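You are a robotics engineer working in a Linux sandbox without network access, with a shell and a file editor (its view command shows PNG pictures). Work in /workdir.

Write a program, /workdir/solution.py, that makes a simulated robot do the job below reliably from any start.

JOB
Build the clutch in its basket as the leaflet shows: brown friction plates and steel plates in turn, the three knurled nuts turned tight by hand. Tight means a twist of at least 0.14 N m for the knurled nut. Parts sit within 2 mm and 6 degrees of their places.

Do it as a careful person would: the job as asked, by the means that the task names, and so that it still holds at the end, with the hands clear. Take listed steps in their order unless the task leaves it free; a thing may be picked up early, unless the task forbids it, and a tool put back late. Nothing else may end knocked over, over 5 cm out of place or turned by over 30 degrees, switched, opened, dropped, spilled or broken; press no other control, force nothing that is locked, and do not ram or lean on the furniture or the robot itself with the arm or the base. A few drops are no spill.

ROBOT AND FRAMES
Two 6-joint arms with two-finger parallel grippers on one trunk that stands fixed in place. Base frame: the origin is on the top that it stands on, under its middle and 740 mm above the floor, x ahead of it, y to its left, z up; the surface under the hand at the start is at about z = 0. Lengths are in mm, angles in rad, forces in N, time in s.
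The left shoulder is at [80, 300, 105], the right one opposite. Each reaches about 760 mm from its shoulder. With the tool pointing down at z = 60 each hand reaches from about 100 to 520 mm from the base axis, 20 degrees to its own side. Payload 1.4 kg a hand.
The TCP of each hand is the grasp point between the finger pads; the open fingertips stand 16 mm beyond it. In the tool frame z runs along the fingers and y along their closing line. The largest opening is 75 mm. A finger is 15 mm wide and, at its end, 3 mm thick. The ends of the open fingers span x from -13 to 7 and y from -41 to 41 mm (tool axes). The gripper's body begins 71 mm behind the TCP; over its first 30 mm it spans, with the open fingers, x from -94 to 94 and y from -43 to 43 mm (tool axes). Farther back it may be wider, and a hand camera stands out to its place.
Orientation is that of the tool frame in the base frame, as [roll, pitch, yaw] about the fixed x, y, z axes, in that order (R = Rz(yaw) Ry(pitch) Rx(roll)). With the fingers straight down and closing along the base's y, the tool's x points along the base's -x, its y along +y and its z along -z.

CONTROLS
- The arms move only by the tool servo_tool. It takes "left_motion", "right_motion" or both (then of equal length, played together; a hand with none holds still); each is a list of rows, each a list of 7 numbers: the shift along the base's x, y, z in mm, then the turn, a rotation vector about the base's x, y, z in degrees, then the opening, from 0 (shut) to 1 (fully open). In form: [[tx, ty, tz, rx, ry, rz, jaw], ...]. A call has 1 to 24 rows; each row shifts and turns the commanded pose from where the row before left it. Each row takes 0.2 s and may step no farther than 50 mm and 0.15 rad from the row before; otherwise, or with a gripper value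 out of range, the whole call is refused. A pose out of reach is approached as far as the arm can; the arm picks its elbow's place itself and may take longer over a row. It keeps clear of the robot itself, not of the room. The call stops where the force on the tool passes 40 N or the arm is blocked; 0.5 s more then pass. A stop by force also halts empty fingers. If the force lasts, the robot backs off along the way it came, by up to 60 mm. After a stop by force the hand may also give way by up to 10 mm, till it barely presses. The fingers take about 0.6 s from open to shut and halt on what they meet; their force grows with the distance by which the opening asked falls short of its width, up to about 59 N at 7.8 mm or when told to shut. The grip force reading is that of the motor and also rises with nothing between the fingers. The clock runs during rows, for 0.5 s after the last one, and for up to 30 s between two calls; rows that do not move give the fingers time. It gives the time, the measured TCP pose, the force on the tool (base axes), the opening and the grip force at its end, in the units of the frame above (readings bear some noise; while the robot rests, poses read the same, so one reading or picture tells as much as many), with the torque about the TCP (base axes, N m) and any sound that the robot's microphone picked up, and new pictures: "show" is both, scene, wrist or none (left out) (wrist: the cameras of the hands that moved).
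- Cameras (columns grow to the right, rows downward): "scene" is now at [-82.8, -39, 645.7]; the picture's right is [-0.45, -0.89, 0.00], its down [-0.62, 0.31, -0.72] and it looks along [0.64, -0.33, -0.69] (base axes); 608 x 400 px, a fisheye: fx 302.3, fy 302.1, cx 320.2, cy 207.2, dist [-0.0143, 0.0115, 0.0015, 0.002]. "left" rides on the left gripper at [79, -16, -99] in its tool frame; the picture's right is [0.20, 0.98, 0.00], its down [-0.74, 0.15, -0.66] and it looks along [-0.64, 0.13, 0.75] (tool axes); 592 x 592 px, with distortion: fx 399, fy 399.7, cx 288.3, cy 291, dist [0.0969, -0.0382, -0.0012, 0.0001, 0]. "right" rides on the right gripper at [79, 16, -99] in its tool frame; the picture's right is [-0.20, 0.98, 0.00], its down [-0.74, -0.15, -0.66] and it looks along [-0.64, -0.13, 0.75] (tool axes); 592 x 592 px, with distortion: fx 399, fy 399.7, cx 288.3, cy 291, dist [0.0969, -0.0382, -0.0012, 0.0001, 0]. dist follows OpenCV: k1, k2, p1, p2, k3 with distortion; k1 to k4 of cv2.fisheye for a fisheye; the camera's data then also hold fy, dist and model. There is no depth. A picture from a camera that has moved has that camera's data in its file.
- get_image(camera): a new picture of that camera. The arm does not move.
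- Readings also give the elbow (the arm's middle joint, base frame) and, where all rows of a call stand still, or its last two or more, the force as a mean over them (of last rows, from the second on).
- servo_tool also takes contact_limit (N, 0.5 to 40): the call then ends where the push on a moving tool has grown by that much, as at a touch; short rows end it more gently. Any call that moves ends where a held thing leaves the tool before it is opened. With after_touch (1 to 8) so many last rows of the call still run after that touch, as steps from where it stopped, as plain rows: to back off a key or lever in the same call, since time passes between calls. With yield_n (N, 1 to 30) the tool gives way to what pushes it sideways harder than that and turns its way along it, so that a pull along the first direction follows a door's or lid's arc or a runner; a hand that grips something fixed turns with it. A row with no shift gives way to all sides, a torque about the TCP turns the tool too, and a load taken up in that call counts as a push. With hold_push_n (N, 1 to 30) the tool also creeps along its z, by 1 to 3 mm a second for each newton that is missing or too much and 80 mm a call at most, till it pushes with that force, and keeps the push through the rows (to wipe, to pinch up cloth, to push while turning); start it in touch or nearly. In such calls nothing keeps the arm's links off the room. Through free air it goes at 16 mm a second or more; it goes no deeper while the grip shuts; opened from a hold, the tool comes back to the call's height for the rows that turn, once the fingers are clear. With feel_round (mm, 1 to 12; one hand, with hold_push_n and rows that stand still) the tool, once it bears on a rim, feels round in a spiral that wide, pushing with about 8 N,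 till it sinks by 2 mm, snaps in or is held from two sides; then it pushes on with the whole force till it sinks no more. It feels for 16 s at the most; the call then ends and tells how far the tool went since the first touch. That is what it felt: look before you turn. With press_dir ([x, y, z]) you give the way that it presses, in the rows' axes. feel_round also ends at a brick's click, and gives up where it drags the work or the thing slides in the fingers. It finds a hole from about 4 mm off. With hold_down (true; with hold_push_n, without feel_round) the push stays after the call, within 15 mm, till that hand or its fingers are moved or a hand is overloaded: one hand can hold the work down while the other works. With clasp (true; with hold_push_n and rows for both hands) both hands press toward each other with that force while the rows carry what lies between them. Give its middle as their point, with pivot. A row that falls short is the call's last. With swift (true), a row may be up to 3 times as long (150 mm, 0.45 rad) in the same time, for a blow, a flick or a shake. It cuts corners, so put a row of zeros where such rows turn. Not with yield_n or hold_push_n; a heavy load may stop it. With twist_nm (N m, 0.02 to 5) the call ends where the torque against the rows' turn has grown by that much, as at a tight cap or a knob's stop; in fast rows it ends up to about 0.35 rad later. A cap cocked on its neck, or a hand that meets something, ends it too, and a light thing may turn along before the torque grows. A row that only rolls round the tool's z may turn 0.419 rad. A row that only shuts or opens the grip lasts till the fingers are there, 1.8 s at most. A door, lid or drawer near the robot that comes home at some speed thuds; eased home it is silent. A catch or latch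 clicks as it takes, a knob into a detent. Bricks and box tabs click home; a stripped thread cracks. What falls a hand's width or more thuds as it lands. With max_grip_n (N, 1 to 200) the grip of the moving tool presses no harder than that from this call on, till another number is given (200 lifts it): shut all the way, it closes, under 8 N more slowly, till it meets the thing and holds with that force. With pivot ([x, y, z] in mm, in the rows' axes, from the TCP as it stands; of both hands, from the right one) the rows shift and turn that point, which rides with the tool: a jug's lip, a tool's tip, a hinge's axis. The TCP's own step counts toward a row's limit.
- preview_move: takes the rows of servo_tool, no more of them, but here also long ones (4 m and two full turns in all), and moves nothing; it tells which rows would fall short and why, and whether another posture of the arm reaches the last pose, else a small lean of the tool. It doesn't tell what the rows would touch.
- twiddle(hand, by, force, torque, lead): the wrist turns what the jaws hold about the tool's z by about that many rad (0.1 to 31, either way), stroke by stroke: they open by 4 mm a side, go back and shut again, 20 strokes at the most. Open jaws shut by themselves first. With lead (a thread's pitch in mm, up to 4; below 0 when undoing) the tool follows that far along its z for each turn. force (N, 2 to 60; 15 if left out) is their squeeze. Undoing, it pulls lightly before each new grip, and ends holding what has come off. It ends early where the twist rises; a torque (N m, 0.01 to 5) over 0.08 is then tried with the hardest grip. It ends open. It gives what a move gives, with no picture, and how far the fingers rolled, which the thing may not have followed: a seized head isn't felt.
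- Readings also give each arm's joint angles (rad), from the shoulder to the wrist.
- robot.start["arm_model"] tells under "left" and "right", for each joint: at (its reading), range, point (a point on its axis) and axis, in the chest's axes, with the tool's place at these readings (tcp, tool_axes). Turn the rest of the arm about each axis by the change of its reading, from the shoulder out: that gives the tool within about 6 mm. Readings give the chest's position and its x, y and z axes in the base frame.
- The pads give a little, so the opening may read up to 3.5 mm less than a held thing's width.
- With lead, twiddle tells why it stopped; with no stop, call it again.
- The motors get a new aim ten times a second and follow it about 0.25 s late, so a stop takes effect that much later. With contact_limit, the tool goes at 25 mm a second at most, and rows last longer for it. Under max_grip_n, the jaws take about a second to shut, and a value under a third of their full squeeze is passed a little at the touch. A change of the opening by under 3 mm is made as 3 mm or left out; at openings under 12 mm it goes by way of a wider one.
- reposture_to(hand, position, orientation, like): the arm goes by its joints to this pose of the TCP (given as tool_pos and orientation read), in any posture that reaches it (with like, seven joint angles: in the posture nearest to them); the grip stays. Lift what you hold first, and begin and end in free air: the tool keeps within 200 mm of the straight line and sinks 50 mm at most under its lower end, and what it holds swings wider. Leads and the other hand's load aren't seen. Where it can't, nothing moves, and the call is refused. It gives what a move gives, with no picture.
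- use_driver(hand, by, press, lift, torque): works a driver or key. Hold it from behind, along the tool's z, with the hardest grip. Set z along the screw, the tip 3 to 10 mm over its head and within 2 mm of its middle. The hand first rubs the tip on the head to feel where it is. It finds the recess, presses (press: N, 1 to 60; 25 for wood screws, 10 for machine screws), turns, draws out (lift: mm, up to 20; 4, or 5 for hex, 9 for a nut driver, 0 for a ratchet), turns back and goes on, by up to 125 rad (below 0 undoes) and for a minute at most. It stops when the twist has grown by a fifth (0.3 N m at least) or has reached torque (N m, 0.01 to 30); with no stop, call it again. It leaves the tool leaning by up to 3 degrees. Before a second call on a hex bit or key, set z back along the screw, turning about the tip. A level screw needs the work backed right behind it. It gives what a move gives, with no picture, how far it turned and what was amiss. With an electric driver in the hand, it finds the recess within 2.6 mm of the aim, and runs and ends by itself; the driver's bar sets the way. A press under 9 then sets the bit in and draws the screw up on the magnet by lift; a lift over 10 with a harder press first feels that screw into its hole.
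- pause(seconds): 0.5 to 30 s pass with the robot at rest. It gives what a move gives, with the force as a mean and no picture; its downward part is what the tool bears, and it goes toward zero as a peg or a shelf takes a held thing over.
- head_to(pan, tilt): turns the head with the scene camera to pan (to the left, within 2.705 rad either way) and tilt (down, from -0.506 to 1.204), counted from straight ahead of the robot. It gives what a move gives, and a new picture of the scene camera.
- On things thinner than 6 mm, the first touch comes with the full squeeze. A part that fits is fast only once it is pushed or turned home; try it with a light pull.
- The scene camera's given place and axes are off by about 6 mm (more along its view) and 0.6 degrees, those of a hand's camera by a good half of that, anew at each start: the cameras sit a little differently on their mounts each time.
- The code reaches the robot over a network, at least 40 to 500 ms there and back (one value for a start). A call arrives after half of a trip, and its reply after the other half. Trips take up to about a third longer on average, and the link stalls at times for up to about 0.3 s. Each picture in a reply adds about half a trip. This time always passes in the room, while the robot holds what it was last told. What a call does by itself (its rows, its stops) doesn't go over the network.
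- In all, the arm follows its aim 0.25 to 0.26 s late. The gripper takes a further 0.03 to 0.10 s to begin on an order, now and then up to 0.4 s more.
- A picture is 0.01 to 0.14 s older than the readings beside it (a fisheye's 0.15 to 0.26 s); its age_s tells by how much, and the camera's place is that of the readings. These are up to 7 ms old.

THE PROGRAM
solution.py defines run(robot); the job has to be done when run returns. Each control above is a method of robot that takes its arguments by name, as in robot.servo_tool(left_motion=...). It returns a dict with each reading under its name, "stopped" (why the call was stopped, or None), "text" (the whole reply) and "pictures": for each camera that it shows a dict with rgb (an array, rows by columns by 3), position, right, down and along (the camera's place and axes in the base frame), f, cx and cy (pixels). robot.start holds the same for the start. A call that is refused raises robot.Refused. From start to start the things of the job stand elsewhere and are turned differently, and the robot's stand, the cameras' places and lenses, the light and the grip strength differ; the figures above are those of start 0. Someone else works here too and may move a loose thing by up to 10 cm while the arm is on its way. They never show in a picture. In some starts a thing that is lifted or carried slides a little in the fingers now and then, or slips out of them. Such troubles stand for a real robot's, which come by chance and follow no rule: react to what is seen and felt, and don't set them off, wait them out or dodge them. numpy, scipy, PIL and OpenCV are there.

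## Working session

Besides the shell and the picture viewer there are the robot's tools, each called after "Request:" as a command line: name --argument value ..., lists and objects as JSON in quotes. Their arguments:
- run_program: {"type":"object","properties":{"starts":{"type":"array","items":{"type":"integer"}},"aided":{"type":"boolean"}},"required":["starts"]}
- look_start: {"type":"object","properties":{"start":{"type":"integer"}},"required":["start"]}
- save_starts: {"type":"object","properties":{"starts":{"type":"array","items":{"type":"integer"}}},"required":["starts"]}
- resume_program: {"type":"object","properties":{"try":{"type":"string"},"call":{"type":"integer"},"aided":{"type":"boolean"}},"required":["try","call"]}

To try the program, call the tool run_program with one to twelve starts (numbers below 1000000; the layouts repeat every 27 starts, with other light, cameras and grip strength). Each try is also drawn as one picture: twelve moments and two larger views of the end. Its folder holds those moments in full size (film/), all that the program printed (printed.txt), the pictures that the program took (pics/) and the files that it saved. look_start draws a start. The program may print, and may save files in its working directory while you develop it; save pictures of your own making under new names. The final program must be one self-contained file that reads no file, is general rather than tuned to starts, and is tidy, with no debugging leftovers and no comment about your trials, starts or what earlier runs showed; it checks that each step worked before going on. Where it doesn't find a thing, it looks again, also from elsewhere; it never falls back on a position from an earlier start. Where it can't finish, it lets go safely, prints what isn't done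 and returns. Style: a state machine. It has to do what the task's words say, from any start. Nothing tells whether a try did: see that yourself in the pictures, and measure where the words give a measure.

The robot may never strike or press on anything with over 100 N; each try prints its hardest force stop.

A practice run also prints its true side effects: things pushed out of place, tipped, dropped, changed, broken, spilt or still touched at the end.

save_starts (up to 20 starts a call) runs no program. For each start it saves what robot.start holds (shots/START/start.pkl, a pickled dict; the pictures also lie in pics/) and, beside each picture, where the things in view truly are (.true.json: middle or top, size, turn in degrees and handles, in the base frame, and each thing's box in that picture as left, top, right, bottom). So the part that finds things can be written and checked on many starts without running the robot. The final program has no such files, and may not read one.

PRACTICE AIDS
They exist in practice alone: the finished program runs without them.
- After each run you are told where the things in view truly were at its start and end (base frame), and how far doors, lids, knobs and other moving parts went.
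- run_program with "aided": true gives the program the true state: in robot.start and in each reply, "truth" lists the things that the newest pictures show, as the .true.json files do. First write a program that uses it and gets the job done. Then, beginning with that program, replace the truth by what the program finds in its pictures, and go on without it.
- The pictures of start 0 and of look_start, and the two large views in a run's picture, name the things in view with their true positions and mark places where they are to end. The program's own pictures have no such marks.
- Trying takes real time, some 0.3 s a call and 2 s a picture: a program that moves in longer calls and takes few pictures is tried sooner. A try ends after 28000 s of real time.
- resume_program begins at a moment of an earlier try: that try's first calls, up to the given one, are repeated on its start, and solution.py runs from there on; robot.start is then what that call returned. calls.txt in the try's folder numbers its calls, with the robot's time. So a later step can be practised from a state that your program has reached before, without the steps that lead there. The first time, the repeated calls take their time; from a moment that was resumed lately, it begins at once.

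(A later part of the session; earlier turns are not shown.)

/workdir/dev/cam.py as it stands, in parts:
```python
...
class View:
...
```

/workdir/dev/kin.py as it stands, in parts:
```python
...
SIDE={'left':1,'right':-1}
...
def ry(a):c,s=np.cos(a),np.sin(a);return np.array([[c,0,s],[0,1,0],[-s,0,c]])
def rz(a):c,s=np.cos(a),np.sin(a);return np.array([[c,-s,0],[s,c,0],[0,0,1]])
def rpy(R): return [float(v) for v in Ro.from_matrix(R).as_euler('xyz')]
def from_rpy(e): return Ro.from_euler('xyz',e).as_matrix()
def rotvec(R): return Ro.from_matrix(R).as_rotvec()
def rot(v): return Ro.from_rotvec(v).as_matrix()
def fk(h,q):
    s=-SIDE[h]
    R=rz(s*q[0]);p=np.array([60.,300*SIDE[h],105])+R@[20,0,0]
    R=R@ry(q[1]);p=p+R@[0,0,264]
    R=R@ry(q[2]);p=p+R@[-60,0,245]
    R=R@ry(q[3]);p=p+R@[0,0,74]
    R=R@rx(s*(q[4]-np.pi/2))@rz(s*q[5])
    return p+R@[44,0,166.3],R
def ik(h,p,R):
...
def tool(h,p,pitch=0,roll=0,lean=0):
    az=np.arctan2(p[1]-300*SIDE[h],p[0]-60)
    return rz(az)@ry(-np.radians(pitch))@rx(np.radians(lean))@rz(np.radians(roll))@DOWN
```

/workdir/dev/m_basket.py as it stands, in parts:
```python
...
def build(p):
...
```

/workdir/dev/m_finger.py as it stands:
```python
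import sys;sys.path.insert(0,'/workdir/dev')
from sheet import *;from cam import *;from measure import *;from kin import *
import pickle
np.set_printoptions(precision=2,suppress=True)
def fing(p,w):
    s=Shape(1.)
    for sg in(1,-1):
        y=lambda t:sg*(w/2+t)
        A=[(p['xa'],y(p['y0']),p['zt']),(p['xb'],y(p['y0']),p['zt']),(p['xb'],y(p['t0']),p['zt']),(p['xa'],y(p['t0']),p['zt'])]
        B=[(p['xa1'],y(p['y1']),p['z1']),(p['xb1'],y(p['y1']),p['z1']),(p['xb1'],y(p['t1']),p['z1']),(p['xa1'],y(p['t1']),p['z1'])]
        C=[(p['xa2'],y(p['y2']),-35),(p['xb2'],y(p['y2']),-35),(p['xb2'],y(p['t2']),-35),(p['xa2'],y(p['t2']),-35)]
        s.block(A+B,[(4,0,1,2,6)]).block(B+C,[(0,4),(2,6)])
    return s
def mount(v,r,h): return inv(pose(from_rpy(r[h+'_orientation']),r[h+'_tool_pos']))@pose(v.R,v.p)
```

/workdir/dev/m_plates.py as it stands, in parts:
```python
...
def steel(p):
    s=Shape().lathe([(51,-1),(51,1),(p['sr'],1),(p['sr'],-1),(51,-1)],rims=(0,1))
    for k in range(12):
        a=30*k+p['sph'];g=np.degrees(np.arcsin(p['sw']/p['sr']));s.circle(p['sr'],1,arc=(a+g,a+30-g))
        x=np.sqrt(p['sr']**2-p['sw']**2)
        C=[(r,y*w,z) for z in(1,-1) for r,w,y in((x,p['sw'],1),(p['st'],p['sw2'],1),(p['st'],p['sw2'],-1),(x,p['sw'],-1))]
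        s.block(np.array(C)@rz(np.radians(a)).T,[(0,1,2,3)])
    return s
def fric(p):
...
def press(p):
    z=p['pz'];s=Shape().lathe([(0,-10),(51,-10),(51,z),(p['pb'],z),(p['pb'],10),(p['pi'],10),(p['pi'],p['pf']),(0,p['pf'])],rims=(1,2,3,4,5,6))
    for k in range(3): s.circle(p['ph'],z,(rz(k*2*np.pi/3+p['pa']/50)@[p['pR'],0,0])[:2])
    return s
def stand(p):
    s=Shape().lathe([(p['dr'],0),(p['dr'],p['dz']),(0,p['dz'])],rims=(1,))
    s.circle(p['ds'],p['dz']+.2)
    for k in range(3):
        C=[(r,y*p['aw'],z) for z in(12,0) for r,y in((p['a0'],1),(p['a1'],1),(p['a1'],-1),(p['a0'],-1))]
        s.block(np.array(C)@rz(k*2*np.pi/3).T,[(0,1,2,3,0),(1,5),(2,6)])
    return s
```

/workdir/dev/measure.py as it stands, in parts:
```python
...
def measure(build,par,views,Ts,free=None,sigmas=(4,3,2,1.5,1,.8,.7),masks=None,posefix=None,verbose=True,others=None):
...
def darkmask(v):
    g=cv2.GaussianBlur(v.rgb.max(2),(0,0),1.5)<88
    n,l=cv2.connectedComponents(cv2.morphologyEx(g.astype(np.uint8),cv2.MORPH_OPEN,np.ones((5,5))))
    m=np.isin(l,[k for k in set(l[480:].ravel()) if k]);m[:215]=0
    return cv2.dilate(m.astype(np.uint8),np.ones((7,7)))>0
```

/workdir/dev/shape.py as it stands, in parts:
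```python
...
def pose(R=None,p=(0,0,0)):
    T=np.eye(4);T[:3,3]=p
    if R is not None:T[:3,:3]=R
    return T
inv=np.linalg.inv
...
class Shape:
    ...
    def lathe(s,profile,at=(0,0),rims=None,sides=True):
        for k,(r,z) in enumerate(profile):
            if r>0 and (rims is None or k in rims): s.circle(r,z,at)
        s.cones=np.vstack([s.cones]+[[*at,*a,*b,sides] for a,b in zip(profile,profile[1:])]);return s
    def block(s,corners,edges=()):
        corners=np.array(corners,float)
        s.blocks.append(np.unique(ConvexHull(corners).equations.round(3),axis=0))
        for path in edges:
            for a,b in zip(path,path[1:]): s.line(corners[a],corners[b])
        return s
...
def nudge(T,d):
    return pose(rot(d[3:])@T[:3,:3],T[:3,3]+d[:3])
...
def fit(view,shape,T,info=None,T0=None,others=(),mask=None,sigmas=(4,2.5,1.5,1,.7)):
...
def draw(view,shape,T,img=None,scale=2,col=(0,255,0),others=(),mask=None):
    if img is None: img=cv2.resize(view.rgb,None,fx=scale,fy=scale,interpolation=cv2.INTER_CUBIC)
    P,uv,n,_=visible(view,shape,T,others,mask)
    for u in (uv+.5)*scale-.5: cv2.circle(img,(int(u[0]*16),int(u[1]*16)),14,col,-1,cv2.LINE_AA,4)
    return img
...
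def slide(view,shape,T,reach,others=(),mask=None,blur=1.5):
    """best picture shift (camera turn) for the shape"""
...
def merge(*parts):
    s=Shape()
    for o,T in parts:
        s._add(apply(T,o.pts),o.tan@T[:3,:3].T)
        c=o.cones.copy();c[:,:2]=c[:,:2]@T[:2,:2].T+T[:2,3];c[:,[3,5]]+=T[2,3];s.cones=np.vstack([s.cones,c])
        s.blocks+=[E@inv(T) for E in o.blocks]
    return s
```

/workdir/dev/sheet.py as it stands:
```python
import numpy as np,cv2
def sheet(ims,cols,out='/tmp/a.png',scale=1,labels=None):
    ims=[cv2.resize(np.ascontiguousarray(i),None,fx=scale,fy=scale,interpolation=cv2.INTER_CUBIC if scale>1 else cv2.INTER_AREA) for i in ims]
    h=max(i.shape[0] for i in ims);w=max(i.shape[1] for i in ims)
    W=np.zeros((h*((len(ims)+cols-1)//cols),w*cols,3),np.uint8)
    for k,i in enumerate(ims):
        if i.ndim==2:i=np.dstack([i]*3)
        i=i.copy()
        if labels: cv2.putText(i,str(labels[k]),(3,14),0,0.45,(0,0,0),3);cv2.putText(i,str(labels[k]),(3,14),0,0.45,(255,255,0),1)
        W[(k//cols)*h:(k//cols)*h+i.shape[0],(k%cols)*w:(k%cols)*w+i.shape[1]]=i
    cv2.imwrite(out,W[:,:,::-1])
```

```bash
cd /workdir; cat > dev/m_cal.py <<'E'
exec(open('/workdir/dev/m_basket.py').read().split('Pz=')[0])
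exec(open('/workdir/dev/m_plates.py').read())
exec(open('/workdir/dev/m_finger.py').read())
par,Td=pickle.load(open('/workdir/dev/p4.pkl','rb'))
ps=dict(sr=38.5,sph=0,sw=3.65,sw2=3.25,st=35,dr=24,dz=3,ds=3,aw=3,a0=20,a1=55)
pf=dict(fr=38.5,fo=50.3,fi=39,fw=7.75,ft=57.5,fz=1.5,fph=0.9,fg=0)
pg={'xa': -4.98, 'xb': 7.0, 'zt': 16.0, 'y0': 0.0, 't0': 2.82, 'xa1': -27.6, 'xb1': 6.63, 'z1': -10.49, 'y1': 0.69, 't1': 7.7, 'xa2': -50.14, 'xb2': 6.9, 'y2': 2.42, 't2': 17.61}
def yaw(a,x,y,z): return pose(rz(np.radians(a+90)),(x-290,y+100,z))
racks=Shape()
for sg in(1,-1): racks.block([(x,sg*y,z) for z in(12,0) for x,y in((113,90),(157,90),(157,390),(113,390))],[(0,1,2,3,0)])
KIT=merge((build(par),pose()),(racks,pose()),(steel(ps),yaw(-86,180,-405,13)),(steel(ps),yaw(-70,320,-265,13)),(steel(ps),yaw(-78,320,65,13)),(fric(pf),yaw(-108,320,205,13.5)),(fric(pf),yaw(-102,180,205,13.5)),(fric(pf),yaw(-90,180,65,13.5)),(fric(pf),yaw(-96,180,-265,13.5)),*[(stand(ps),yaw(-90,x,y,0)) for x,y in((320,-265),(320,65),(180,65),(180,-265),(320,-405),(320,205),(180,205),(180,-405))])
Wd=pose(None,(290,-100,0))
E
cat > /tmp/t.py <<'E'
exec(open('/workdir/dev/m_cal.py').read())
data={}
for s in(1,28,55):
    L=pickle.load(open(f'/workdir/runs/007_start{s}/log.pkl','rb'));d=L[0]['r']
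    for h in('right','left'):
        v=View(d['pictures'][h]);M=mount(v,d,h);S=fing(pg,d[h+'_width']);T0=inv(M)
        sc,T=slide(v,S,T0,30);T=pose(T0[:3,:3],T[:3,3])
        T,sc,n=fit(v,S,T,np.diag([.02]*3+[3e4]*3),T0,sigmas=(6,4,3,2,1.5,1,.7,.7));Mt=inv(T)
        rows=[]
        for e in L:
            if e['tag']!='cal' or e['h']!=h: continue
            v=View(e['g']['pictures'][h]);m=darkmask(v);r=e['r']
            Tt=pose(from_rpy(r[h+'_orientation']),r[h+'_tool_pos'])
            sc,T1=slide(v,KIT,inv(Tt@Mt)@Wd,75,mask=m,blur=3)
            T,sc,n=fit(v,KIT,T1,mask=m,sigmas=(9,7,5,4,3,2,1.5,1,.7))
            Tr=Wd@inv(T)@inv(Mt)
            rows.append((Tt,Tr,sc,n,np.array(r[h+'_joint angles'])[[0,1,3,4,5,6]]))
        data[s,h]=rows;print(s,h,np.array([r[2] for r in rows]))
pickle.dump(data,open('/workdir/dev/cal.pkl','wb'))
E
time python3 /tmp/t.py
cat > /tmp/t3.py <<'E'
import sys;sys.path.insert(0,'/workdir/dev')
from shape import *;from kin import *
import pickle
from scipy.optimize import least_squares
np.set_printoptions(precision=2,suppress=True,linewidth=150)
data=pickle.load(open('/workdir/dev/cal.pkl','rb'))
for key,rows in data.items():
    h=key[1];rows=[r for r in rows if r[2]>.5]
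    D=np.array([np.degrees(ik(h,r[1][:3,3],r[1][:3,:3])-ik(h,r[0][:3,3],r[0][:3,:3])) for r in rows])
    E=np.array([r[1][:3,3]-r[0][:3,3] for r in rows])
    print(key,len(rows),'dq',D.mean(0),D.std(0),'dp',E.mean(0),E.std(0))
E
python3 /tmp/t3.py
```

```text
1 right [0.66 0.22 0.57 0.71 0.58 0.56 0.67 0.62 0.64 0.77 0.57 0.61 0.63 0.56
 0.75 0.72 0.71 0.65 0.68 0.65 0.6  0.72 0.68 0.58]
1 left [0.65 0.63 0.72 0.62 0.67 0.68 0.73 0.67 0.61 0.69 0.6  0.73 0.6  0.73
 0.63 0.62 0.6  0.64 0.61 0.62 0.62 0.61 0.56 0.61]
28 right [0.68 0.24 0.63 0.72 0.63 0.61 0.7  0.64 0.68 0.77 0.64 0.64 0.65 0.61
 0.75 0.73 0.72 0.67 0.72 0.68 0.63 0.72 0.67 0.61]
28 left [0.64 0.63 0.7  0.59 0.65 0.67 0.7  0.66 0.59 0.68 0.56 0.71 0.6  0.73
 0.62 0.61 0.59 0.63 0.59 0.61 0.62 0.6  0.64 0.61]
55 right [0.66 0.22 0.59 0.71 0.61 0.59 0.69 0.64 0.66 0.76 0.61 0.63 0.65 0.59
 0.74 0.72 0.71 0.67 0.71 0.66 0.6  0.72 0.69 0.59]
55 left [0.65 0.63 0.71 0.59 0.66 0.67 0.71 0.66 0.58 0.68 0.57 0.73 0.59 0.72
 0.61 0.61 0.58 0.63 0.59 0.61 0.61 0.6  0.54 0.6 ]
(1, 'right') 23 dq [ 1.47 -3.32  2.84 -3.61  1.15  2.36] [2.28 0.96 1.9  1.5  1.41 1.92] dp [-4.45  4.22  6.4 ] [4.35 7.49 2.84]
(1, 'left') 24 dq [ 0.54  0.3  -0.34  0.52  1.05 -1.  ] [0.25 0.38 0.41 0.37 0.3  0.21] dp [-0.54  0.57 -0.88] [0.99 1.32 1.32]
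(28, 'right') 23 dq [ 1.54 -3.42  3.06 -3.76  1.31  2.6 ] [2.25 0.88 1.86 1.42 1.32 1.91] dp [-4.64  4.42  6.15] [3.92 7.34 2.87]
(28, 'left') 24 dq [ 0.62  0.27 -0.32  0.48  1.19 -0.68] [0.22 0.32 0.31 0.26 0.25 0.19] dp [-0.63  0.4  -0.79] [1.12 1.25 1.26]
(55, 'right') 23 dq [ 1.54 -3.31  2.98 -3.77  1.31  2.5 ] [2.18 0.8  1.77 1.34 1.2  1.86] dp [-4.19  4.5   5.98] [4.01 7.5  2.88]
(55, 'left') 24 dq [ 0.58  0.4  -0.38  0.48  1.12 -0.86] [0.26 0.38 0.42 0.36 0.28 0.22] dp [-0.36  0.24 -1.15] [1.13 1.41 1.29]
real	1m39.348s
user	1m40.201s
sys	0m0.936s
```

```bash
cd /workdir; cat > /tmp/t3.py <<'E'
import sys;sys.path.insert(0,'/workdir/dev')
from shape import *;from kin import *
import pickle
from scipy.optimize import least_squares
np.set_printoptions(precision=2,suppress=True,linewidth=150)
data=pickle.load(open('/workdir/dev/cal.pkl','rb'))
for key in((28,'right'),(28,'left')):
    h=key[1];rows=[r for r in data[key] if r[2]>.5]
    Q=np.array([ik(h,r[0][:3,3],r[0][:3,:3]) for r in rows])
    D=np.array([np.degrees(ik(h,r[1][:3,3],r[1][:3,:3])) for r in rows])-np.degrees(Q)
    if h=='right':
        for k in np.argsort(Q[:,0]): print(Q[k],D[k],rows[k][1][:3,3]-rows[k][0][:3,3],np.degrees(rotvec(rows[k][1][:3,:3]@rows[k][0][:3,:3].T)))
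    A=np.c_[np.ones(len(Q)),Q-Q.mean(0)];c=np.linalg.lstsq(A,D,rcond=None)[0];print(c.T,(A@c-D).std(0))
E
python3 /tmp/t3.py
```

```text
[-0.34 -0.34  1.97  1.05  1.32 -0.47] [-1.95 -2.88  0.97 -1.56 -0.68 -0.52] [-1.72 -6.75  8.46] [-0.92 -3.5  -1.19]
[-0.33  0.14  1.51  1.42  1.37  1.22] [-1.48 -3.41  3.23 -3.72  0.28 -0.32] [-1.45 -8.78  2.71] [-1.61 -3.63 -1.19]
[-0.2   0.19  1.5   1.44  1.61  0.75] [-1.01 -3.71  3.7  -4.43  0.32  0.15] [ 1.11 -6.34  0.99] [-1.22 -4.28 -1.17]
[-0.19  0.02  1.73  0.85  1.49  0.22] [-2.43 -5.69  6.56 -6.68 -1.94 -0.35] [-5.04 -9.21  6.14] [ 0.12 -6.02 -1.05]
[-0.15  0.49  1.15  1.47  1.43  0.71] [-0.54 -3.87  5.1  -5.21  0.74  0.75] [ 1.32 -5.39  0.72] [-1.28 -3.72 -1.33]
[-0.1   0.01  1.7   1.17  1.62 -0.48] [-0.61 -3.38  2.53 -3.22  0.02  0.79] [ 0.26 -2.74  5.6 ] [-0.23 -4.11 -1.37]
[-0.01 -0.    1.86  0.8   1.35  1.13] [-0.17 -3.65  2.78 -2.96  0.66  1.19] [-1.54 -2.47  9.53] [-0.02 -3.58 -1.51]
[ 0.28  0.05  1.54  1.17  1.59 -0.6 ] [ 0.87 -4.15  3.68 -4.03  0.68  2.03] [-2.88  3.73  7.2 ] [ 1.51 -4.3  -1.26]
[ 0.38 -0.03  1.82  1.05  1.75  0.98] [ 1.35 -3.84  2.9  -3.22  1.15  2.34] [-1.06  4.94  7.57] [ 1.44 -4.38 -1.2 ]
[ 0.55  0.43  1.12  1.14  1.33 -0.38] [ 1.48 -3.77  4.68 -5.06  1.54  2.56] [-4.17  7.66  7.79] [ 1.75 -3.13 -1.45]
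[ 0.56  0.01  1.6   1.43  1.48 -1.03] [ 2.26 -3.37  2.51 -3.53  1.15  3.3 ] [-3.84  7.83  4.41] [ 1.69 -3.82 -1.16]
[ 0.58  0.46  1.03  1.45  1.75 -0.07] [ 1.57 -3.49  4.26 -4.5   1.07  2.88] [-3.07  9.57  4.49] [ 2.09 -3.73 -1.43]
[0.6  0.57 0.98 1.43 1.47 1.59] [ 1.55 -4.66  6.61 -6.23  1.29  2.56] [-3.73  7.58  5.07] [ 1.69 -3.74 -1.2 ]
[ 0.66 -0.25  2.11  0.83  1.26  1.25] [ 2.53 -3.97  2.27 -3.09  2.26  3.48] [-5.33  5.7   8.44] [ 2.05 -3.22 -1.47]
[ 0.67 -0.31  1.91  1.25  1.29  0.54] [ 2.81 -3.47  1.67 -3.28  1.98  4.  ] [-3.41  7.41  5.  ] [ 2.13 -3.46 -1.49]
[ 0.74 -0.59  2.06  1.08  1.65 -0.63] [ 4.98 -2.81  0.25 -1.29  3.44  5.17] [-8.14  8.79 10.88] [ 3.25 -2.98 -1.21]
[ 0.74  0.62  0.9   1.49  1.41 -0.5 ] [ 1.83 -4.18  6.2  -6.26  1.39  3.16] [-5.36 10.31  2.26] [ 1.99 -3.33 -1.49]
[0.84 0.44 1.07 1.4  1.64 0.19] [ 2.34 -3.12  3.89 -4.67  1.47  3.23] [-7.26 13.03  3.98] [ 2.76 -3.18 -1.15]
[0.89 0.15 1.69 0.72 1.58 0.61] [ 2.41 -2.82  2.56 -3.56  2.14  2.94] [-8.94  9.82 10.2 ] [ 3.05 -2.43 -1.22]
[0.89 0.   1.72 1.22 1.85 0.13] [ 3.03 -2.36  1.64 -2.64  1.52  4.21] [-7.39 12.5   3.95] [ 3.3  -3.22 -1.24]
[0.92 0.06 1.71 0.92 1.8  0.01] [ 2.91 -2.49  1.89 -2.9   2.07  3.67] [-9.49 11.97  8.03] [ 3.47 -2.74 -1.2 ]
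[ 1.07 -0.41  2.06  1.05  1.66 -0.41] [ 4.94 -2.    0.45 -2.01  3.02  5.48] [-11.    11.88   7.84] [ 3.66 -2.07 -1.29]
[ 1.22 -0.53  2.06  1.1   1.56 -1.2 ] [ 6.86 -1.46  0.04 -2.37  4.53  7.01] [-14.69  10.56  10.11] [ 3.78 -1.36 -1.48]
[[ 1.54  4.24 -3.93 -1.59  1.21  0.03  0.14]
 [-3.42  0.79  0.65  1.99  1.37  0.87 -0.23]
 [ 3.06 -0.83  0.76 -4.14 -2.24 -1.01  0.26]
 [-3.76  0.19 -1.4   2.21  1.08  1.3  -0.06]
 [ 1.31  2.42 -2.56 -1.06  0.85 -0.68  0.29]
 [ 2.6   3.7  -2.55 -0.74  1.22 -0.21  0.02]] [0.48 0.58 0.81 0.76 0.57 0.36]
[[ 0.62  0.43 -0.74 -0.57  0.12  0.36 -0.06]
 [ 0.27  0.49  0.01 -0.53 -0.01 -0.34 -0.11]
 [-0.32  0.19 -0.41  0.07 -0.06  0.26  0.15]
 [ 0.48 -0.08  0.23 -0.23 -0.44 -0.08 -0.12]
 [ 1.19  0.92 -0.51 -0.38 -0.07 -0.57  0.11]
 [-0.68  0.25  0.12  0.37  0.81  0.06 -0.08]] [0.07 0.17 0.24 0.19 0.09 0.06]
```

```bash
cd /workdir; cat > /tmp/t3.py <<'E'
import sys;sys.path.insert(0,'/workdir/dev')
from shape import *;from kin import *
import pickle
from scipy.optimize import least_squares
np.set_printoptions(precision=2,suppress=True,linewidth=170)
data=pickle.load(open('/workdir/dev/cal.pkl','rb'))
for key in((1,'right'),(28,'right'),(55,'right'),(28,'left')):
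    h=key[1];rows=[r for r in data[key] if r[2]>.55 and r[3]>700]
    Q=np.array([ik(h,r[0][:3,3],r[0][:3,:3]) for r in rows])
    for name,n in(('off+base',9),('+sag',12),('+tool',18),('+gain',24)):
        def res(x):
            x=np.r_[x,np.zeros(30)];out=[]
            for q,r in zip(Q,rows):
                p0=r[0][:3,3];rad=np.hypot(p0[0]-60,p0[1]-300*SIDE[h])-20
                l1=264*np.sin(q[1]);l2=l1+252*np.sin(q[1]+q[2]-.24)
                sag=np.array([0,x[9]*(rad+l2+l1)/800,x[10]*(rad+l2-2*l1)/500,x[11]*(rad-l2)/100,0,0])
                p,R=fk(h,q+np.radians(x[:6]+sag+x[18:24]*(q-Q.mean(0))));T=pose(R,p+x[6:9])@pose(rot(np.radians(x[15:18])),x[12:15])
                out.append(np.r_[T[:3,3]-r[1][:3,3],np.degrees(rotvec(T[:3,:3]@r[1][:3,:3].T))*3])
            return np.r_[np.ravel(out),x[:n]*.03]
        s=least_squares(res,np.zeros(n),loss='soft_l1');E=s.fun[:-n].reshape(-1,6)/[1,1,1,3,3,3]
        print(key,name,s.x,'\n      rms',E.std(0))
E
python3 /tmp/t3.py
```

```text
(1, 'right') off+base [  0.51   0.14   0.07  -4.4    0.78   1.47 -18.09  -3.79   3.78] 
      rms [0.98 0.91 0.52 0.22 0.25 0.14]
(1, 'right') +sag [  0.43   0.03  -1.11  -4.14   0.75   1.39 -18.3   -3.25   2.47   0.16   0.78   0.15] 
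      rms [0.95 0.82 0.36 0.22 0.25 0.14]
(1, 'right') +tool [  0.49   0.02  -0.86  -4.12   0.93   0.94 -17.67  -2.64  -0.03   0.17   0.7   -0.07  -0.99   0.58  -3.28  -0.23  -0.09   0.5 ] 
      rms [0.73 0.55 0.34 0.21 0.16 0.12]
(1, 'right') +gain [  0.49   0.    -0.93  -4.14   0.93   0.94 -17.21  -2.41   0.88  -0.07   0.9    0.02  -0.85   0.59  -2.21  -0.21  -0.08   0.49   0.11   0.25  -0.11  -0.    -0.54  -0.06] 
      rms [0.72 0.53 0.31 0.21 0.14 0.09]
(28, 'right') off+base [  0.42   0.12   0.4   -4.68   0.86   1.54 -18.45  -3.17   4.84] 
      rms [0.79 0.76 0.38 0.19 0.13 0.13]
(28, 'right') +sag [  0.33   0.01  -0.19  -4.53   0.83   1.46 -18.66  -2.6    3.82   0.12   0.33   0.23] 
      rms [0.72 0.69 0.31 0.19 0.12 0.13]
(28, 'right') +tool [  0.39  -0.16   0.03  -4.47   0.91   0.97 -17.83  -2.05   1.28   0.18   0.25   0.07  -1.     0.56  -2.63  -0.08   0.02   0.53] 
      rms [0.45 0.42 0.3  0.18 0.09 0.13]
(28, 'right') +gain [  0.39  -0.12  -0.16  -4.39   0.91   0.98 -17.65  -2.03   2.02  -0.03   0.45   0.08  -0.93   0.59  -1.43  -0.06   0.03   0.53   0.03   0.2   -0.09  -0.16  -0.53  -0.05] 
      rms [0.44 0.41 0.3  0.18 0.06 0.11]
(55, 'right') off+base [  0.42   0.15   0.19  -4.53   0.82   1.47 -18.09  -3.34   3.82] 
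      rms [0.94 0.97 0.5  0.22 0.18 0.14]
(55, 'right') +sag [  0.34   0.14  -1.04  -4.24   0.79   1.4  -18.39  -2.9    2.43   0.07   0.77   0.13] 
      rms [0.9  0.91 0.37 0.22 0.18 0.14]
(55, 'right') +tool [  0.43  -0.01  -0.72  -4.19   0.91   0.92 -17.6   -2.4    0.02   0.13   0.66  -0.05  -1.35   0.47  -2.81  -0.14  -0.08   0.56] 
      rms [0.64 0.51 0.3  0.21 0.12 0.13]
(55, 'right') +gain [  0.43   0.06  -0.88  -4.24   0.9    0.93 -17.36  -2.35   1.28  -0.17   0.95   0.03  -1.21   0.5   -1.5   -0.12  -0.06   0.55   0.06   0.32  -0.08   0.02  -0.63  -0.06] 
      rms [0.62 0.5  0.27 0.2  0.1  0.11]
(28, 'left') off+base [ 0.54  0.74 -0.72  0.42  1.13 -0.76 -1.74  1.14  0.01] 
      rms [0.85 0.83 1.11 0.28 0.22 0.17]
(28, 'left') +sag [ 0.55  0.22 -0.32 -0.17  1.15 -0.75 -1.26  0.71  1.94  0.32  0.27  0.19] 
      rms [0.91 0.65 1.1  0.26 0.19 0.17]
(28, 'left') +tool [ 0.49 -0.03 -0.11  0.13  1.24 -0.38 -0.38 -0.87 -2.18  0.38  0.14 -0.01 -1.11 -0.08 -3.55  0.15 -0.07  0.44] 
      rms [0.57 0.41 1.06 0.25 0.13 0.17]
(28, 'left') +gain [ 0.47 -1.13  1.48 -0.4   1.23 -0.37  0.31 -1.58 -0.93  1.45 -0.8   0.36 -0.95 -0.14 -3.55  0.15 -0.01  0.47  0.2  -0.92 -0.01  0.55 -0.3  -0.02] 
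      rms [0.47 0.39 1.06 0.25 0.11 0.15]
```

```bash
cd /workdir
cat > solution.py <<'E'
import sys;sys.path.insert(0,'/workdir/dev')
from kin import *
import pickle
def run(robot):
    log=[dict(tag='start',r=robot.start)]
    def go(h,p,pitch=0,roll=0,lean=0,tag='',cam=None,R=None):
        if R is None: R=tool(h,p,pitch,roll,lean)
        try:
            r=robot.reposture_to(hand=h,position=[float(v) for v in p],orientation=rpy(R))
        except robot.Refused as e: print('refused',tag,p,e);return False
        if tag: log.append(dict(tag=tag,h=h,r=robot.pause(seconds=.5),g=robot.get_image(camera=h)))
    go('right',[395,-276,60],10,0,tag='nut')
    go('right',[395,-276,50],0,-60,tag='nut')
    go('right',[395,-276,50],0,60,tag='nut')
    go('right',[395,-296,150],15,0)
    go('right',[272,-346,75],0,0,tag='pp')
    go('right',[272,-346,75],0,-90,tag='pp')
    go('right',[272,-346,75],0,90,tag='pp')
    go('right',[290,-346,90],30,0,tag='pp')
    go('right',[395,-296,150],15,0)
    go('right',[450,-360,150],25,0,tag='x')
    go('right',[400,-80,160],25,0)
    go('right',[404,-56,45],10,-30,tag='bear')
    go('right',[400,-80,160],25,0)
    for pan,tilt in((-.5,1.),):
        log.append(dict(tag='scene',r=robot.head_to(pan=pan,tilt=tilt)))
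    pickle.dump(log,open('log.pkl','wb'))
E
```

```text
(no output)
```

Request:
run_program --starts '[9]'

```text
start 9: the program ran to its end; ended at 28 s after 32 calls; force stops 0; side effects: none; picture: runs/008_start9/film.png
truly, at the start (base frame, mm): friction plate middle [180.0, 65.0, 14.0], turned -90.0 degrees; steel clutch plate middle [180.0, -405.0, 13.0], turned -86.0 degrees; friction plate middle [180.0, -265.0, 14.0], turned -96.0 degrees; steel clutch plate middle [320.0, 65.0, 13.0], turned -78.0 degrees; friction plate middle [180.0, 205.0, 14.0], turned -102.0 degrees; steel clutch plate middle [320.0, -265.0, 13.0], turned -70.0 degrees; friction plate middle [320.0, 205.0, 14.0], turned -108.0 degrees; pressure plate middle [272.0, -346.0, 19.0], turned 65.0 degrees; release bearing middle [404.0, -56.0, 5.0], turned -1.0 degrees; clutch spring middle [369.0, 378.0, 14.0], turned 145.0 degrees; clutch spring middle [541.0, 158.0, 14.0], turned 76.0 degrees; clutch spring middle [557.0, 330.0, 14.0], turned -155.0 degrees; knurled nut middle [425.0, -130.0, 7.0], turned 98.0 degrees; knurled nut middle [390.0, -276.0, 10.0], turned 32.0 degrees; knurled nut middle [425.0, -315.0, 17.0], turned -90.0 degrees; clutch basket middle [290.0, -100.0, 55.0], turned -90.0 degrees
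truly, at the end (base frame, mm): friction plate middle [180.0, 65.0, 14.0], turned -90.0 degrees; steel clutch plate middle [180.0, -405.0, 13.0], turned -86.0 degrees; friction plate middle [180.0, -265.0, 14.0], turned -96.0 degrees; steel clutch plate middle [320.0, 65.0, 13.0], turned -78.0 degrees; friction plate middle [180.0, 205.0, 14.0], turned -102.0 degrees; steel clutch plate middle [320.0, -265.0, 13.0], turned -70.0 degrees; friction plate middle [320.0, 205.0, 14.0], turned -108.0 degrees; pressure plate middle [272.0, -346.0, 19.0], turned 65.0 degrees; release bearing middle [404.0, -56.0, 5.0], turned -1.0 degrees; clutch spring middle [369.0, 378.0, 14.0], turned 145.0 degrees; spring retainer middle [425.0, 115.0, 22.0], turned -90.0 degrees; clutch spring middle [541.0, 158.0, 14.0], turned 76.0 degrees; spring retainer middle [425.0, 65.0, 22.0], turned -90.0 degrees; clutch spring middle [557.0, 330.0, 14.0], turned -155.0 degrees; spring retainer middle [425.0, 15.0, 22.0], turned -90.0 degrees; knurled nut middle [425.0, -130.0, 7.0], turned 98.0 degrees
```

```bash
cd /workdir; cat > /tmp/t.py <<'E'
import sys;sys.path.insert(0,'/workdir/dev')
from sheet import *
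import pickle
L=pickle.load(open('/workdir/runs/008_start9/log.pkl','rb'))
im=lambda k:L[k]['g']['pictures'][L[k]['h']]['rgb']
ks=[k for k in range(1,len(L)-1)]
sheet([im(k)[0:330,110:470][::-1,::-1] for k in ks],4,labels=ks,scale=1.25)
E
python3 /tmp/t.py
```

```text
(no output)
```

View /tmp/a.png

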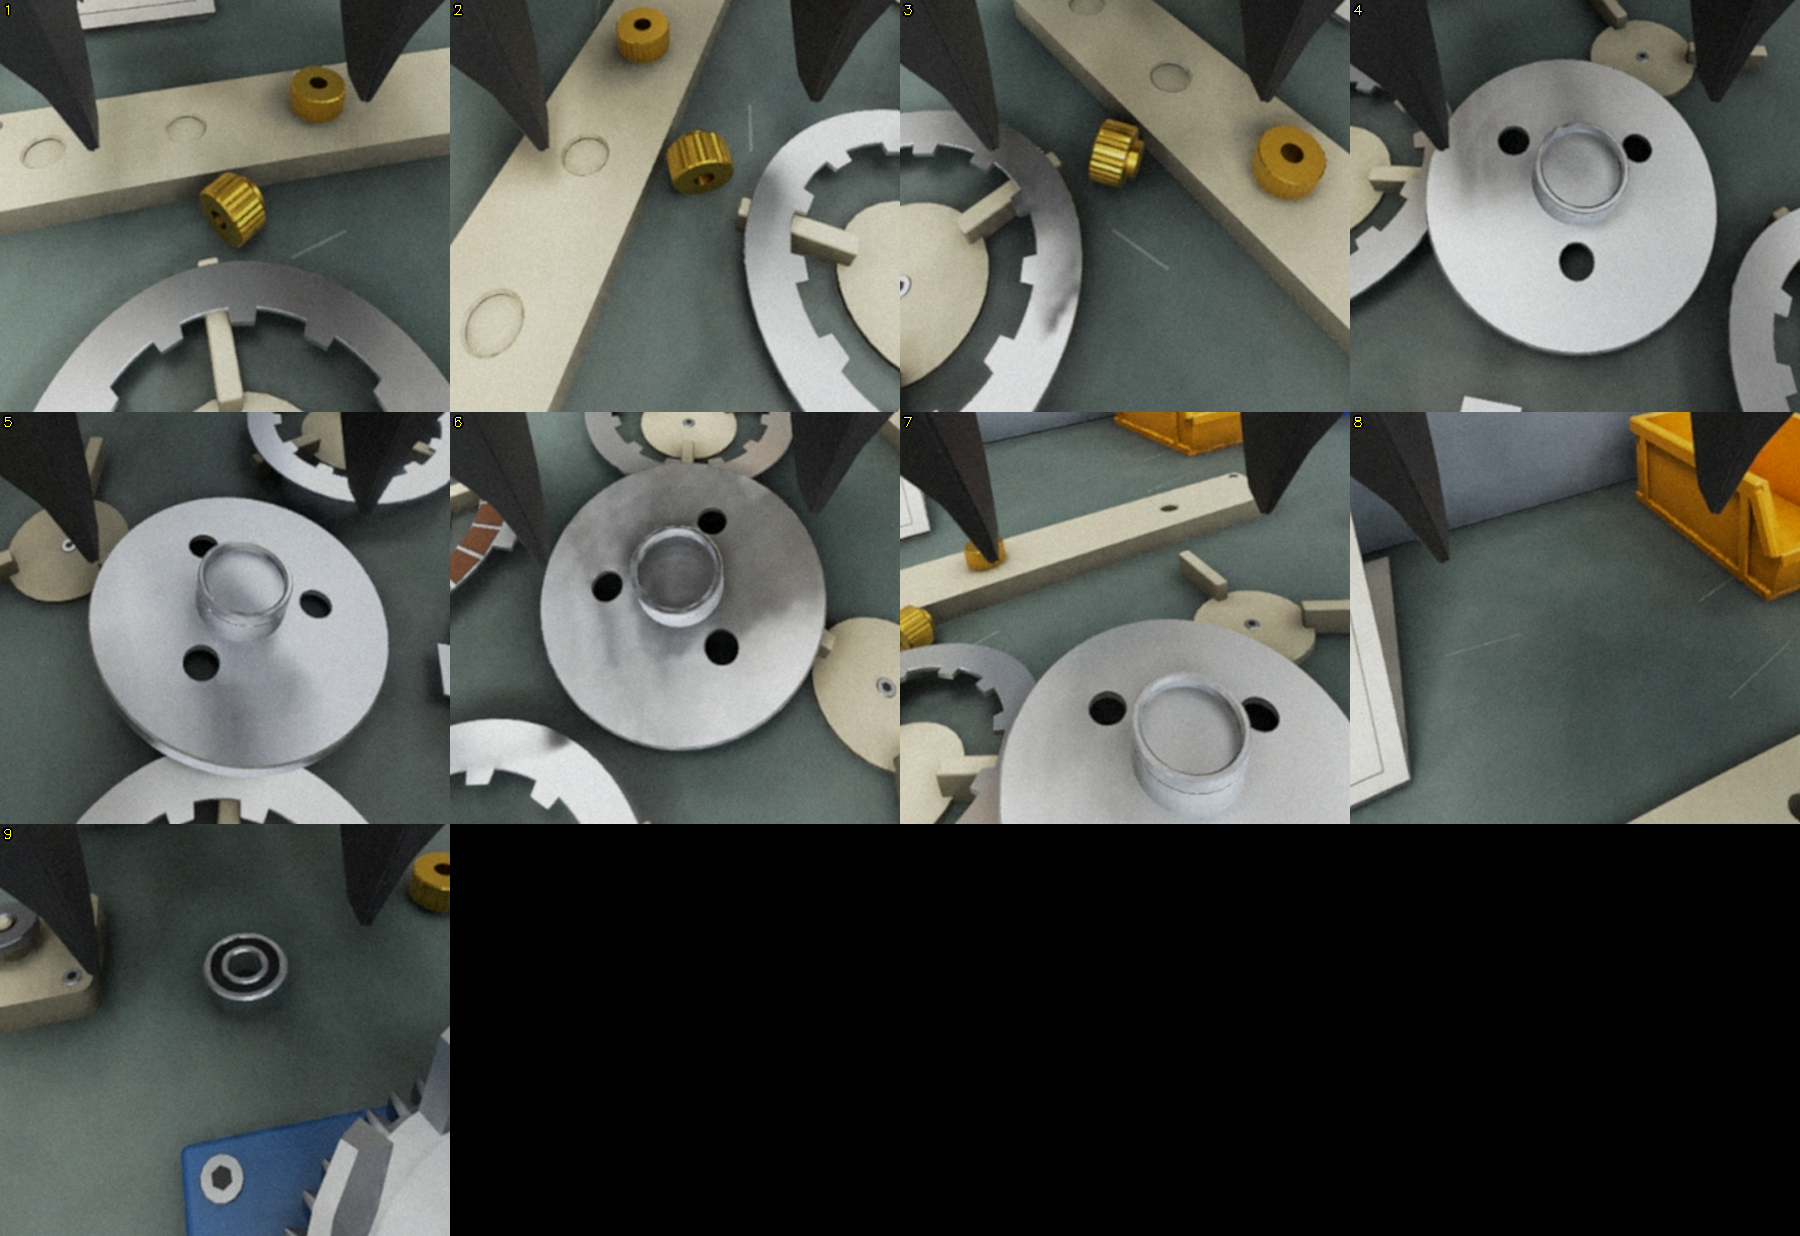

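```bash
cd /workdir; cat > /tmp/t.py <<'E'
exec(open('/workdir/dev/m_plates.py').read())
from kin import *
L9=pickle.load(open('/workdir/runs/008_start9/log.pkl','rb'));L6=pickle.load(open('/workdir/runs/006_start1/log.pkl','rb'));L5=L
def VV(L,k): return View(L[k]['g']['pictures'][L[k]['h']])
def init(v,S,c,Rs,reach=70):
    m=darkmask(v);best=[]
    for R in Rs:
      for dz in(-10,0,10):
        T=nudge(inv(pose(v.R,v.p))@pose(R,c),np.r_[0,0,dz,0,0,0]);best.append(slide(v,S,T,reach,mask=m,blur=1.5))
    best.sort(key=lambda b:-b[0])
    T,sc,n=max((fit(v,S,b[1],mask=m,sigmas=(4,3,2.5,2,1.5,1,.7),info=np.diag([1e-2]*3+[20]*3)) for b in best[:6]),key=lambda b:b[1]);print(round(sc,2),n,end='; ');return v,T,m
ims=[]
def go(b,p,A,free=None,half=60):
    p,Ts=measure(b,p,[a[0] for a in A],[a[1] for a in A],masks=[a[2] for a in A],free=free,sigmas=(2.5,2,2,1.5,1.5,1,1,.7,.7),posefix=[.05]*3+[100]*3)
    for a,T in list(zip(A,Ts))[:3]:
        u=a[0].pix(T[:3,3]).astype(int);sc=150/half
        i=np.pad(draw(a[0],b(p),T,mask=a[2],scale=sc),((400,400),(400,400),(0,0)));x,y=(u*sc).astype(int)+400
        ims.append(i[y-150:y+150,x-150:x+150][::-1,::-1])
    return p
def nut(p): return Shape(.8).lathe([(p['h'],-7),(p['c'],-7),(p['c'],p['z']),(10,p['z']),(10,7),(p['h'],7),(p['h'],-7)])
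Rs=[rz(np.radians(a))@ry(np.pi/2) for a in range(0,360,15)]
A=[init(VV(L9,k),nut(dict(h=3,c=6.5,z=-3)),(390,-276,10),Rs,50) for k in(1,3,2)]+[init(VV(L6,2),nut(dict(h=3,c=6.5,z=-3)),(433,-170,7),[np.eye(3)])]
go(nut,dict(h=3,c=6.5,z=-3),A,half=45)
def pin(p): return Shape(.8).lathe([(0,-10),(p['s'],-10),(p['s'],p['z0']),(7.5,p['z0']),(7.5,p['z1']),(p['t'],10.5),(0,10.5)],rims=(1,3,5))
pp=dict(s=4.6,z0=-1.5,z1=7.5,t=6)
A=[init(VV(L6,k),pin(pp),(422,-124,10),[ry(.07)]) for k in(2,0,1)];go(pin,pp,A,half=45)
def bear(p): return Shape(.8).lathe([(p['b'],-5),(13,-5),(13,5),(p['o'],5),(p['i'],5),(p['b'],5),(p['b'],-5)])
pb=dict(b=5,o=11,i=7.3);Rs=[rz(np.radians(a))@ry(.9) for a in range(0,360,20)]
A=[init(VV(L6,k),bear(pb),(329,-207,13),Rs) for k in(4,5)]+[init(VV(L9,9),bear(pb),(404,-56,5),[np.eye(3)])];go(bear,pb,A,half=50)
def spr(p): return Shape(.8).lathe([(p['i'],-14),(p['o'],-14),(p['o'],14),(p['i'],14),(p['i'],-14)],rims=(1,2,3))
A=[init(VV(L6,3),spr(dict(i=5.7,o=8.5)),(408,-48,14),[np.eye(3)])];go(spr,dict(i=5.7,o=8.5),A,['i'],half=50)
def ret(p): return Shape(.8).lathe([(p['i'],-2),(10,-2),(10,2),(p['c'],2),(p['i'],1),(p['i'],-2)],rims=(1,2,3))
A=[init(VV(L5,21),ret(dict(i=3.3,c=4.5)),c,[np.eye(3)],25) for c in((425,65,22),(425,115,22))];go(ret,dict(i=3.3,c=4.5),A,['c'],half=50)
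pq=dict(pz=-4,pb=15.5,pi=13.2,pf=4,ph=5.8,pa=0,pR=26.5)
Rs=[rot([x,y,0])@rz(np.radians(a)) for a in range(0,120,15) for x,y in((0,0),(.17,0),(-.17,0),(0,.17),(0,-.17))]
A=[init(VV(L9,k),press(pq),(272,-346,19),Rs,50) for k in(5,4,6)]+[init(VV(L5,k),press(pq),(320,-481,17),Rs) for k in(15,16)];go(press,pq,A,[k for k in pq if k!='pa'],half=130)
sheet(ims,6)
E
time python3 /tmp/t.py
```

```text
0.55 190; 0.6 111; 0.52 187; 0.68 166; score 0.621 {'h': 3.27, 'c': 6.25, 'z': -3.75}
0.55 124; 0 0; 0.55 125; Traceback (most recent call last):
  File "/tmp/t.py", line 26, in <module>
    A=[init(VV(L6,k),pin(pp),(422,-124,10),[ry(.07)]) for k in(2,0,1)];go(pin,pp,A,half=45)
                                                                       ~~^^^^^^^^^^^^^^^^^^
  File "/tmp/t.py", line 14, in go
    p,Ts=measure(b,p,[a[0] for a in A],[a[1] for a in A],masks=[a[2] for a in A],free=free,sigmas=(2.5,2,2,1.5,1.5,1,1,.7,.7),posefix=[.05]*3+[100]*3)
         ~~~~~~~^^^^^^^^^^^^^^^^^^^^^^^^^^^^^^^^^^^^^^^^^^^^^^^^^^^^^^^^^^^^^^^^^^^^^^^^^^^^^^^^^^^^^^^^^^^^^^^^^^^^^^^^^^^^^^^^^^^^^^^^^^^^^^^^^^^^^^
  File "/workdir/dev/measure.py", line 9, in measure
    at,w=candidates(v,uv,nn,int(2.5*sig+2));J=np.zeros((len(P),n+6*m));J[:,n+6*i:n+6*i+6]=jac(v,T,P,nn)
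         ~~~~~~~~~~^^^^^^^^^^^^^^^^^^^^^^^^
  File "/workdir/dev/shape.py", line 86, in candidates
    s,g=profiles(view,uv,n,reach)
        ~~~~~~~~^^^^^^^^^^^^^^^^^
  File "/workdir/dev/shape.py", line 81, in profiles
    a,b,c=(sample(img,base+k*1.2*t[:,None]) for k in(-1,0,1))
    ^^^^^
  File "/workdir/dev/shape.py", line 81, in <genexpr>
    a,b,c=(sample(img,base+k*1.2*t[:,None]) for k in(-1,0,1))
           ~~~~~~^^^^^^^^^^^^^^^^^^^^^^^^^^
  File "/workdir/dev/shape.py", line 66, in sample
    return cv2.remap(img,uv[...,0],uv[...,1],cv2.INTER_LINEAR,borderMode=cv2.BORDER_REPLICATE)
           ~~~~~~~~~^^^^^^^^^^^^^^^^^^^^^^^^^^^^^^^^^^^^^^^^^^^^^^^^^^^^^^^^^^^^^^^^^^^^^^^^^^
cv2.error: OpenCV(4.12.0) /io/opencv/modules/imgproc/src/imgwarp.cpp:1703: error: (-215:Assertion failed) !_map1.empty() in function 'remap'


real	0m2.203s
user	0m2.067s
sys	0m0.311s
```

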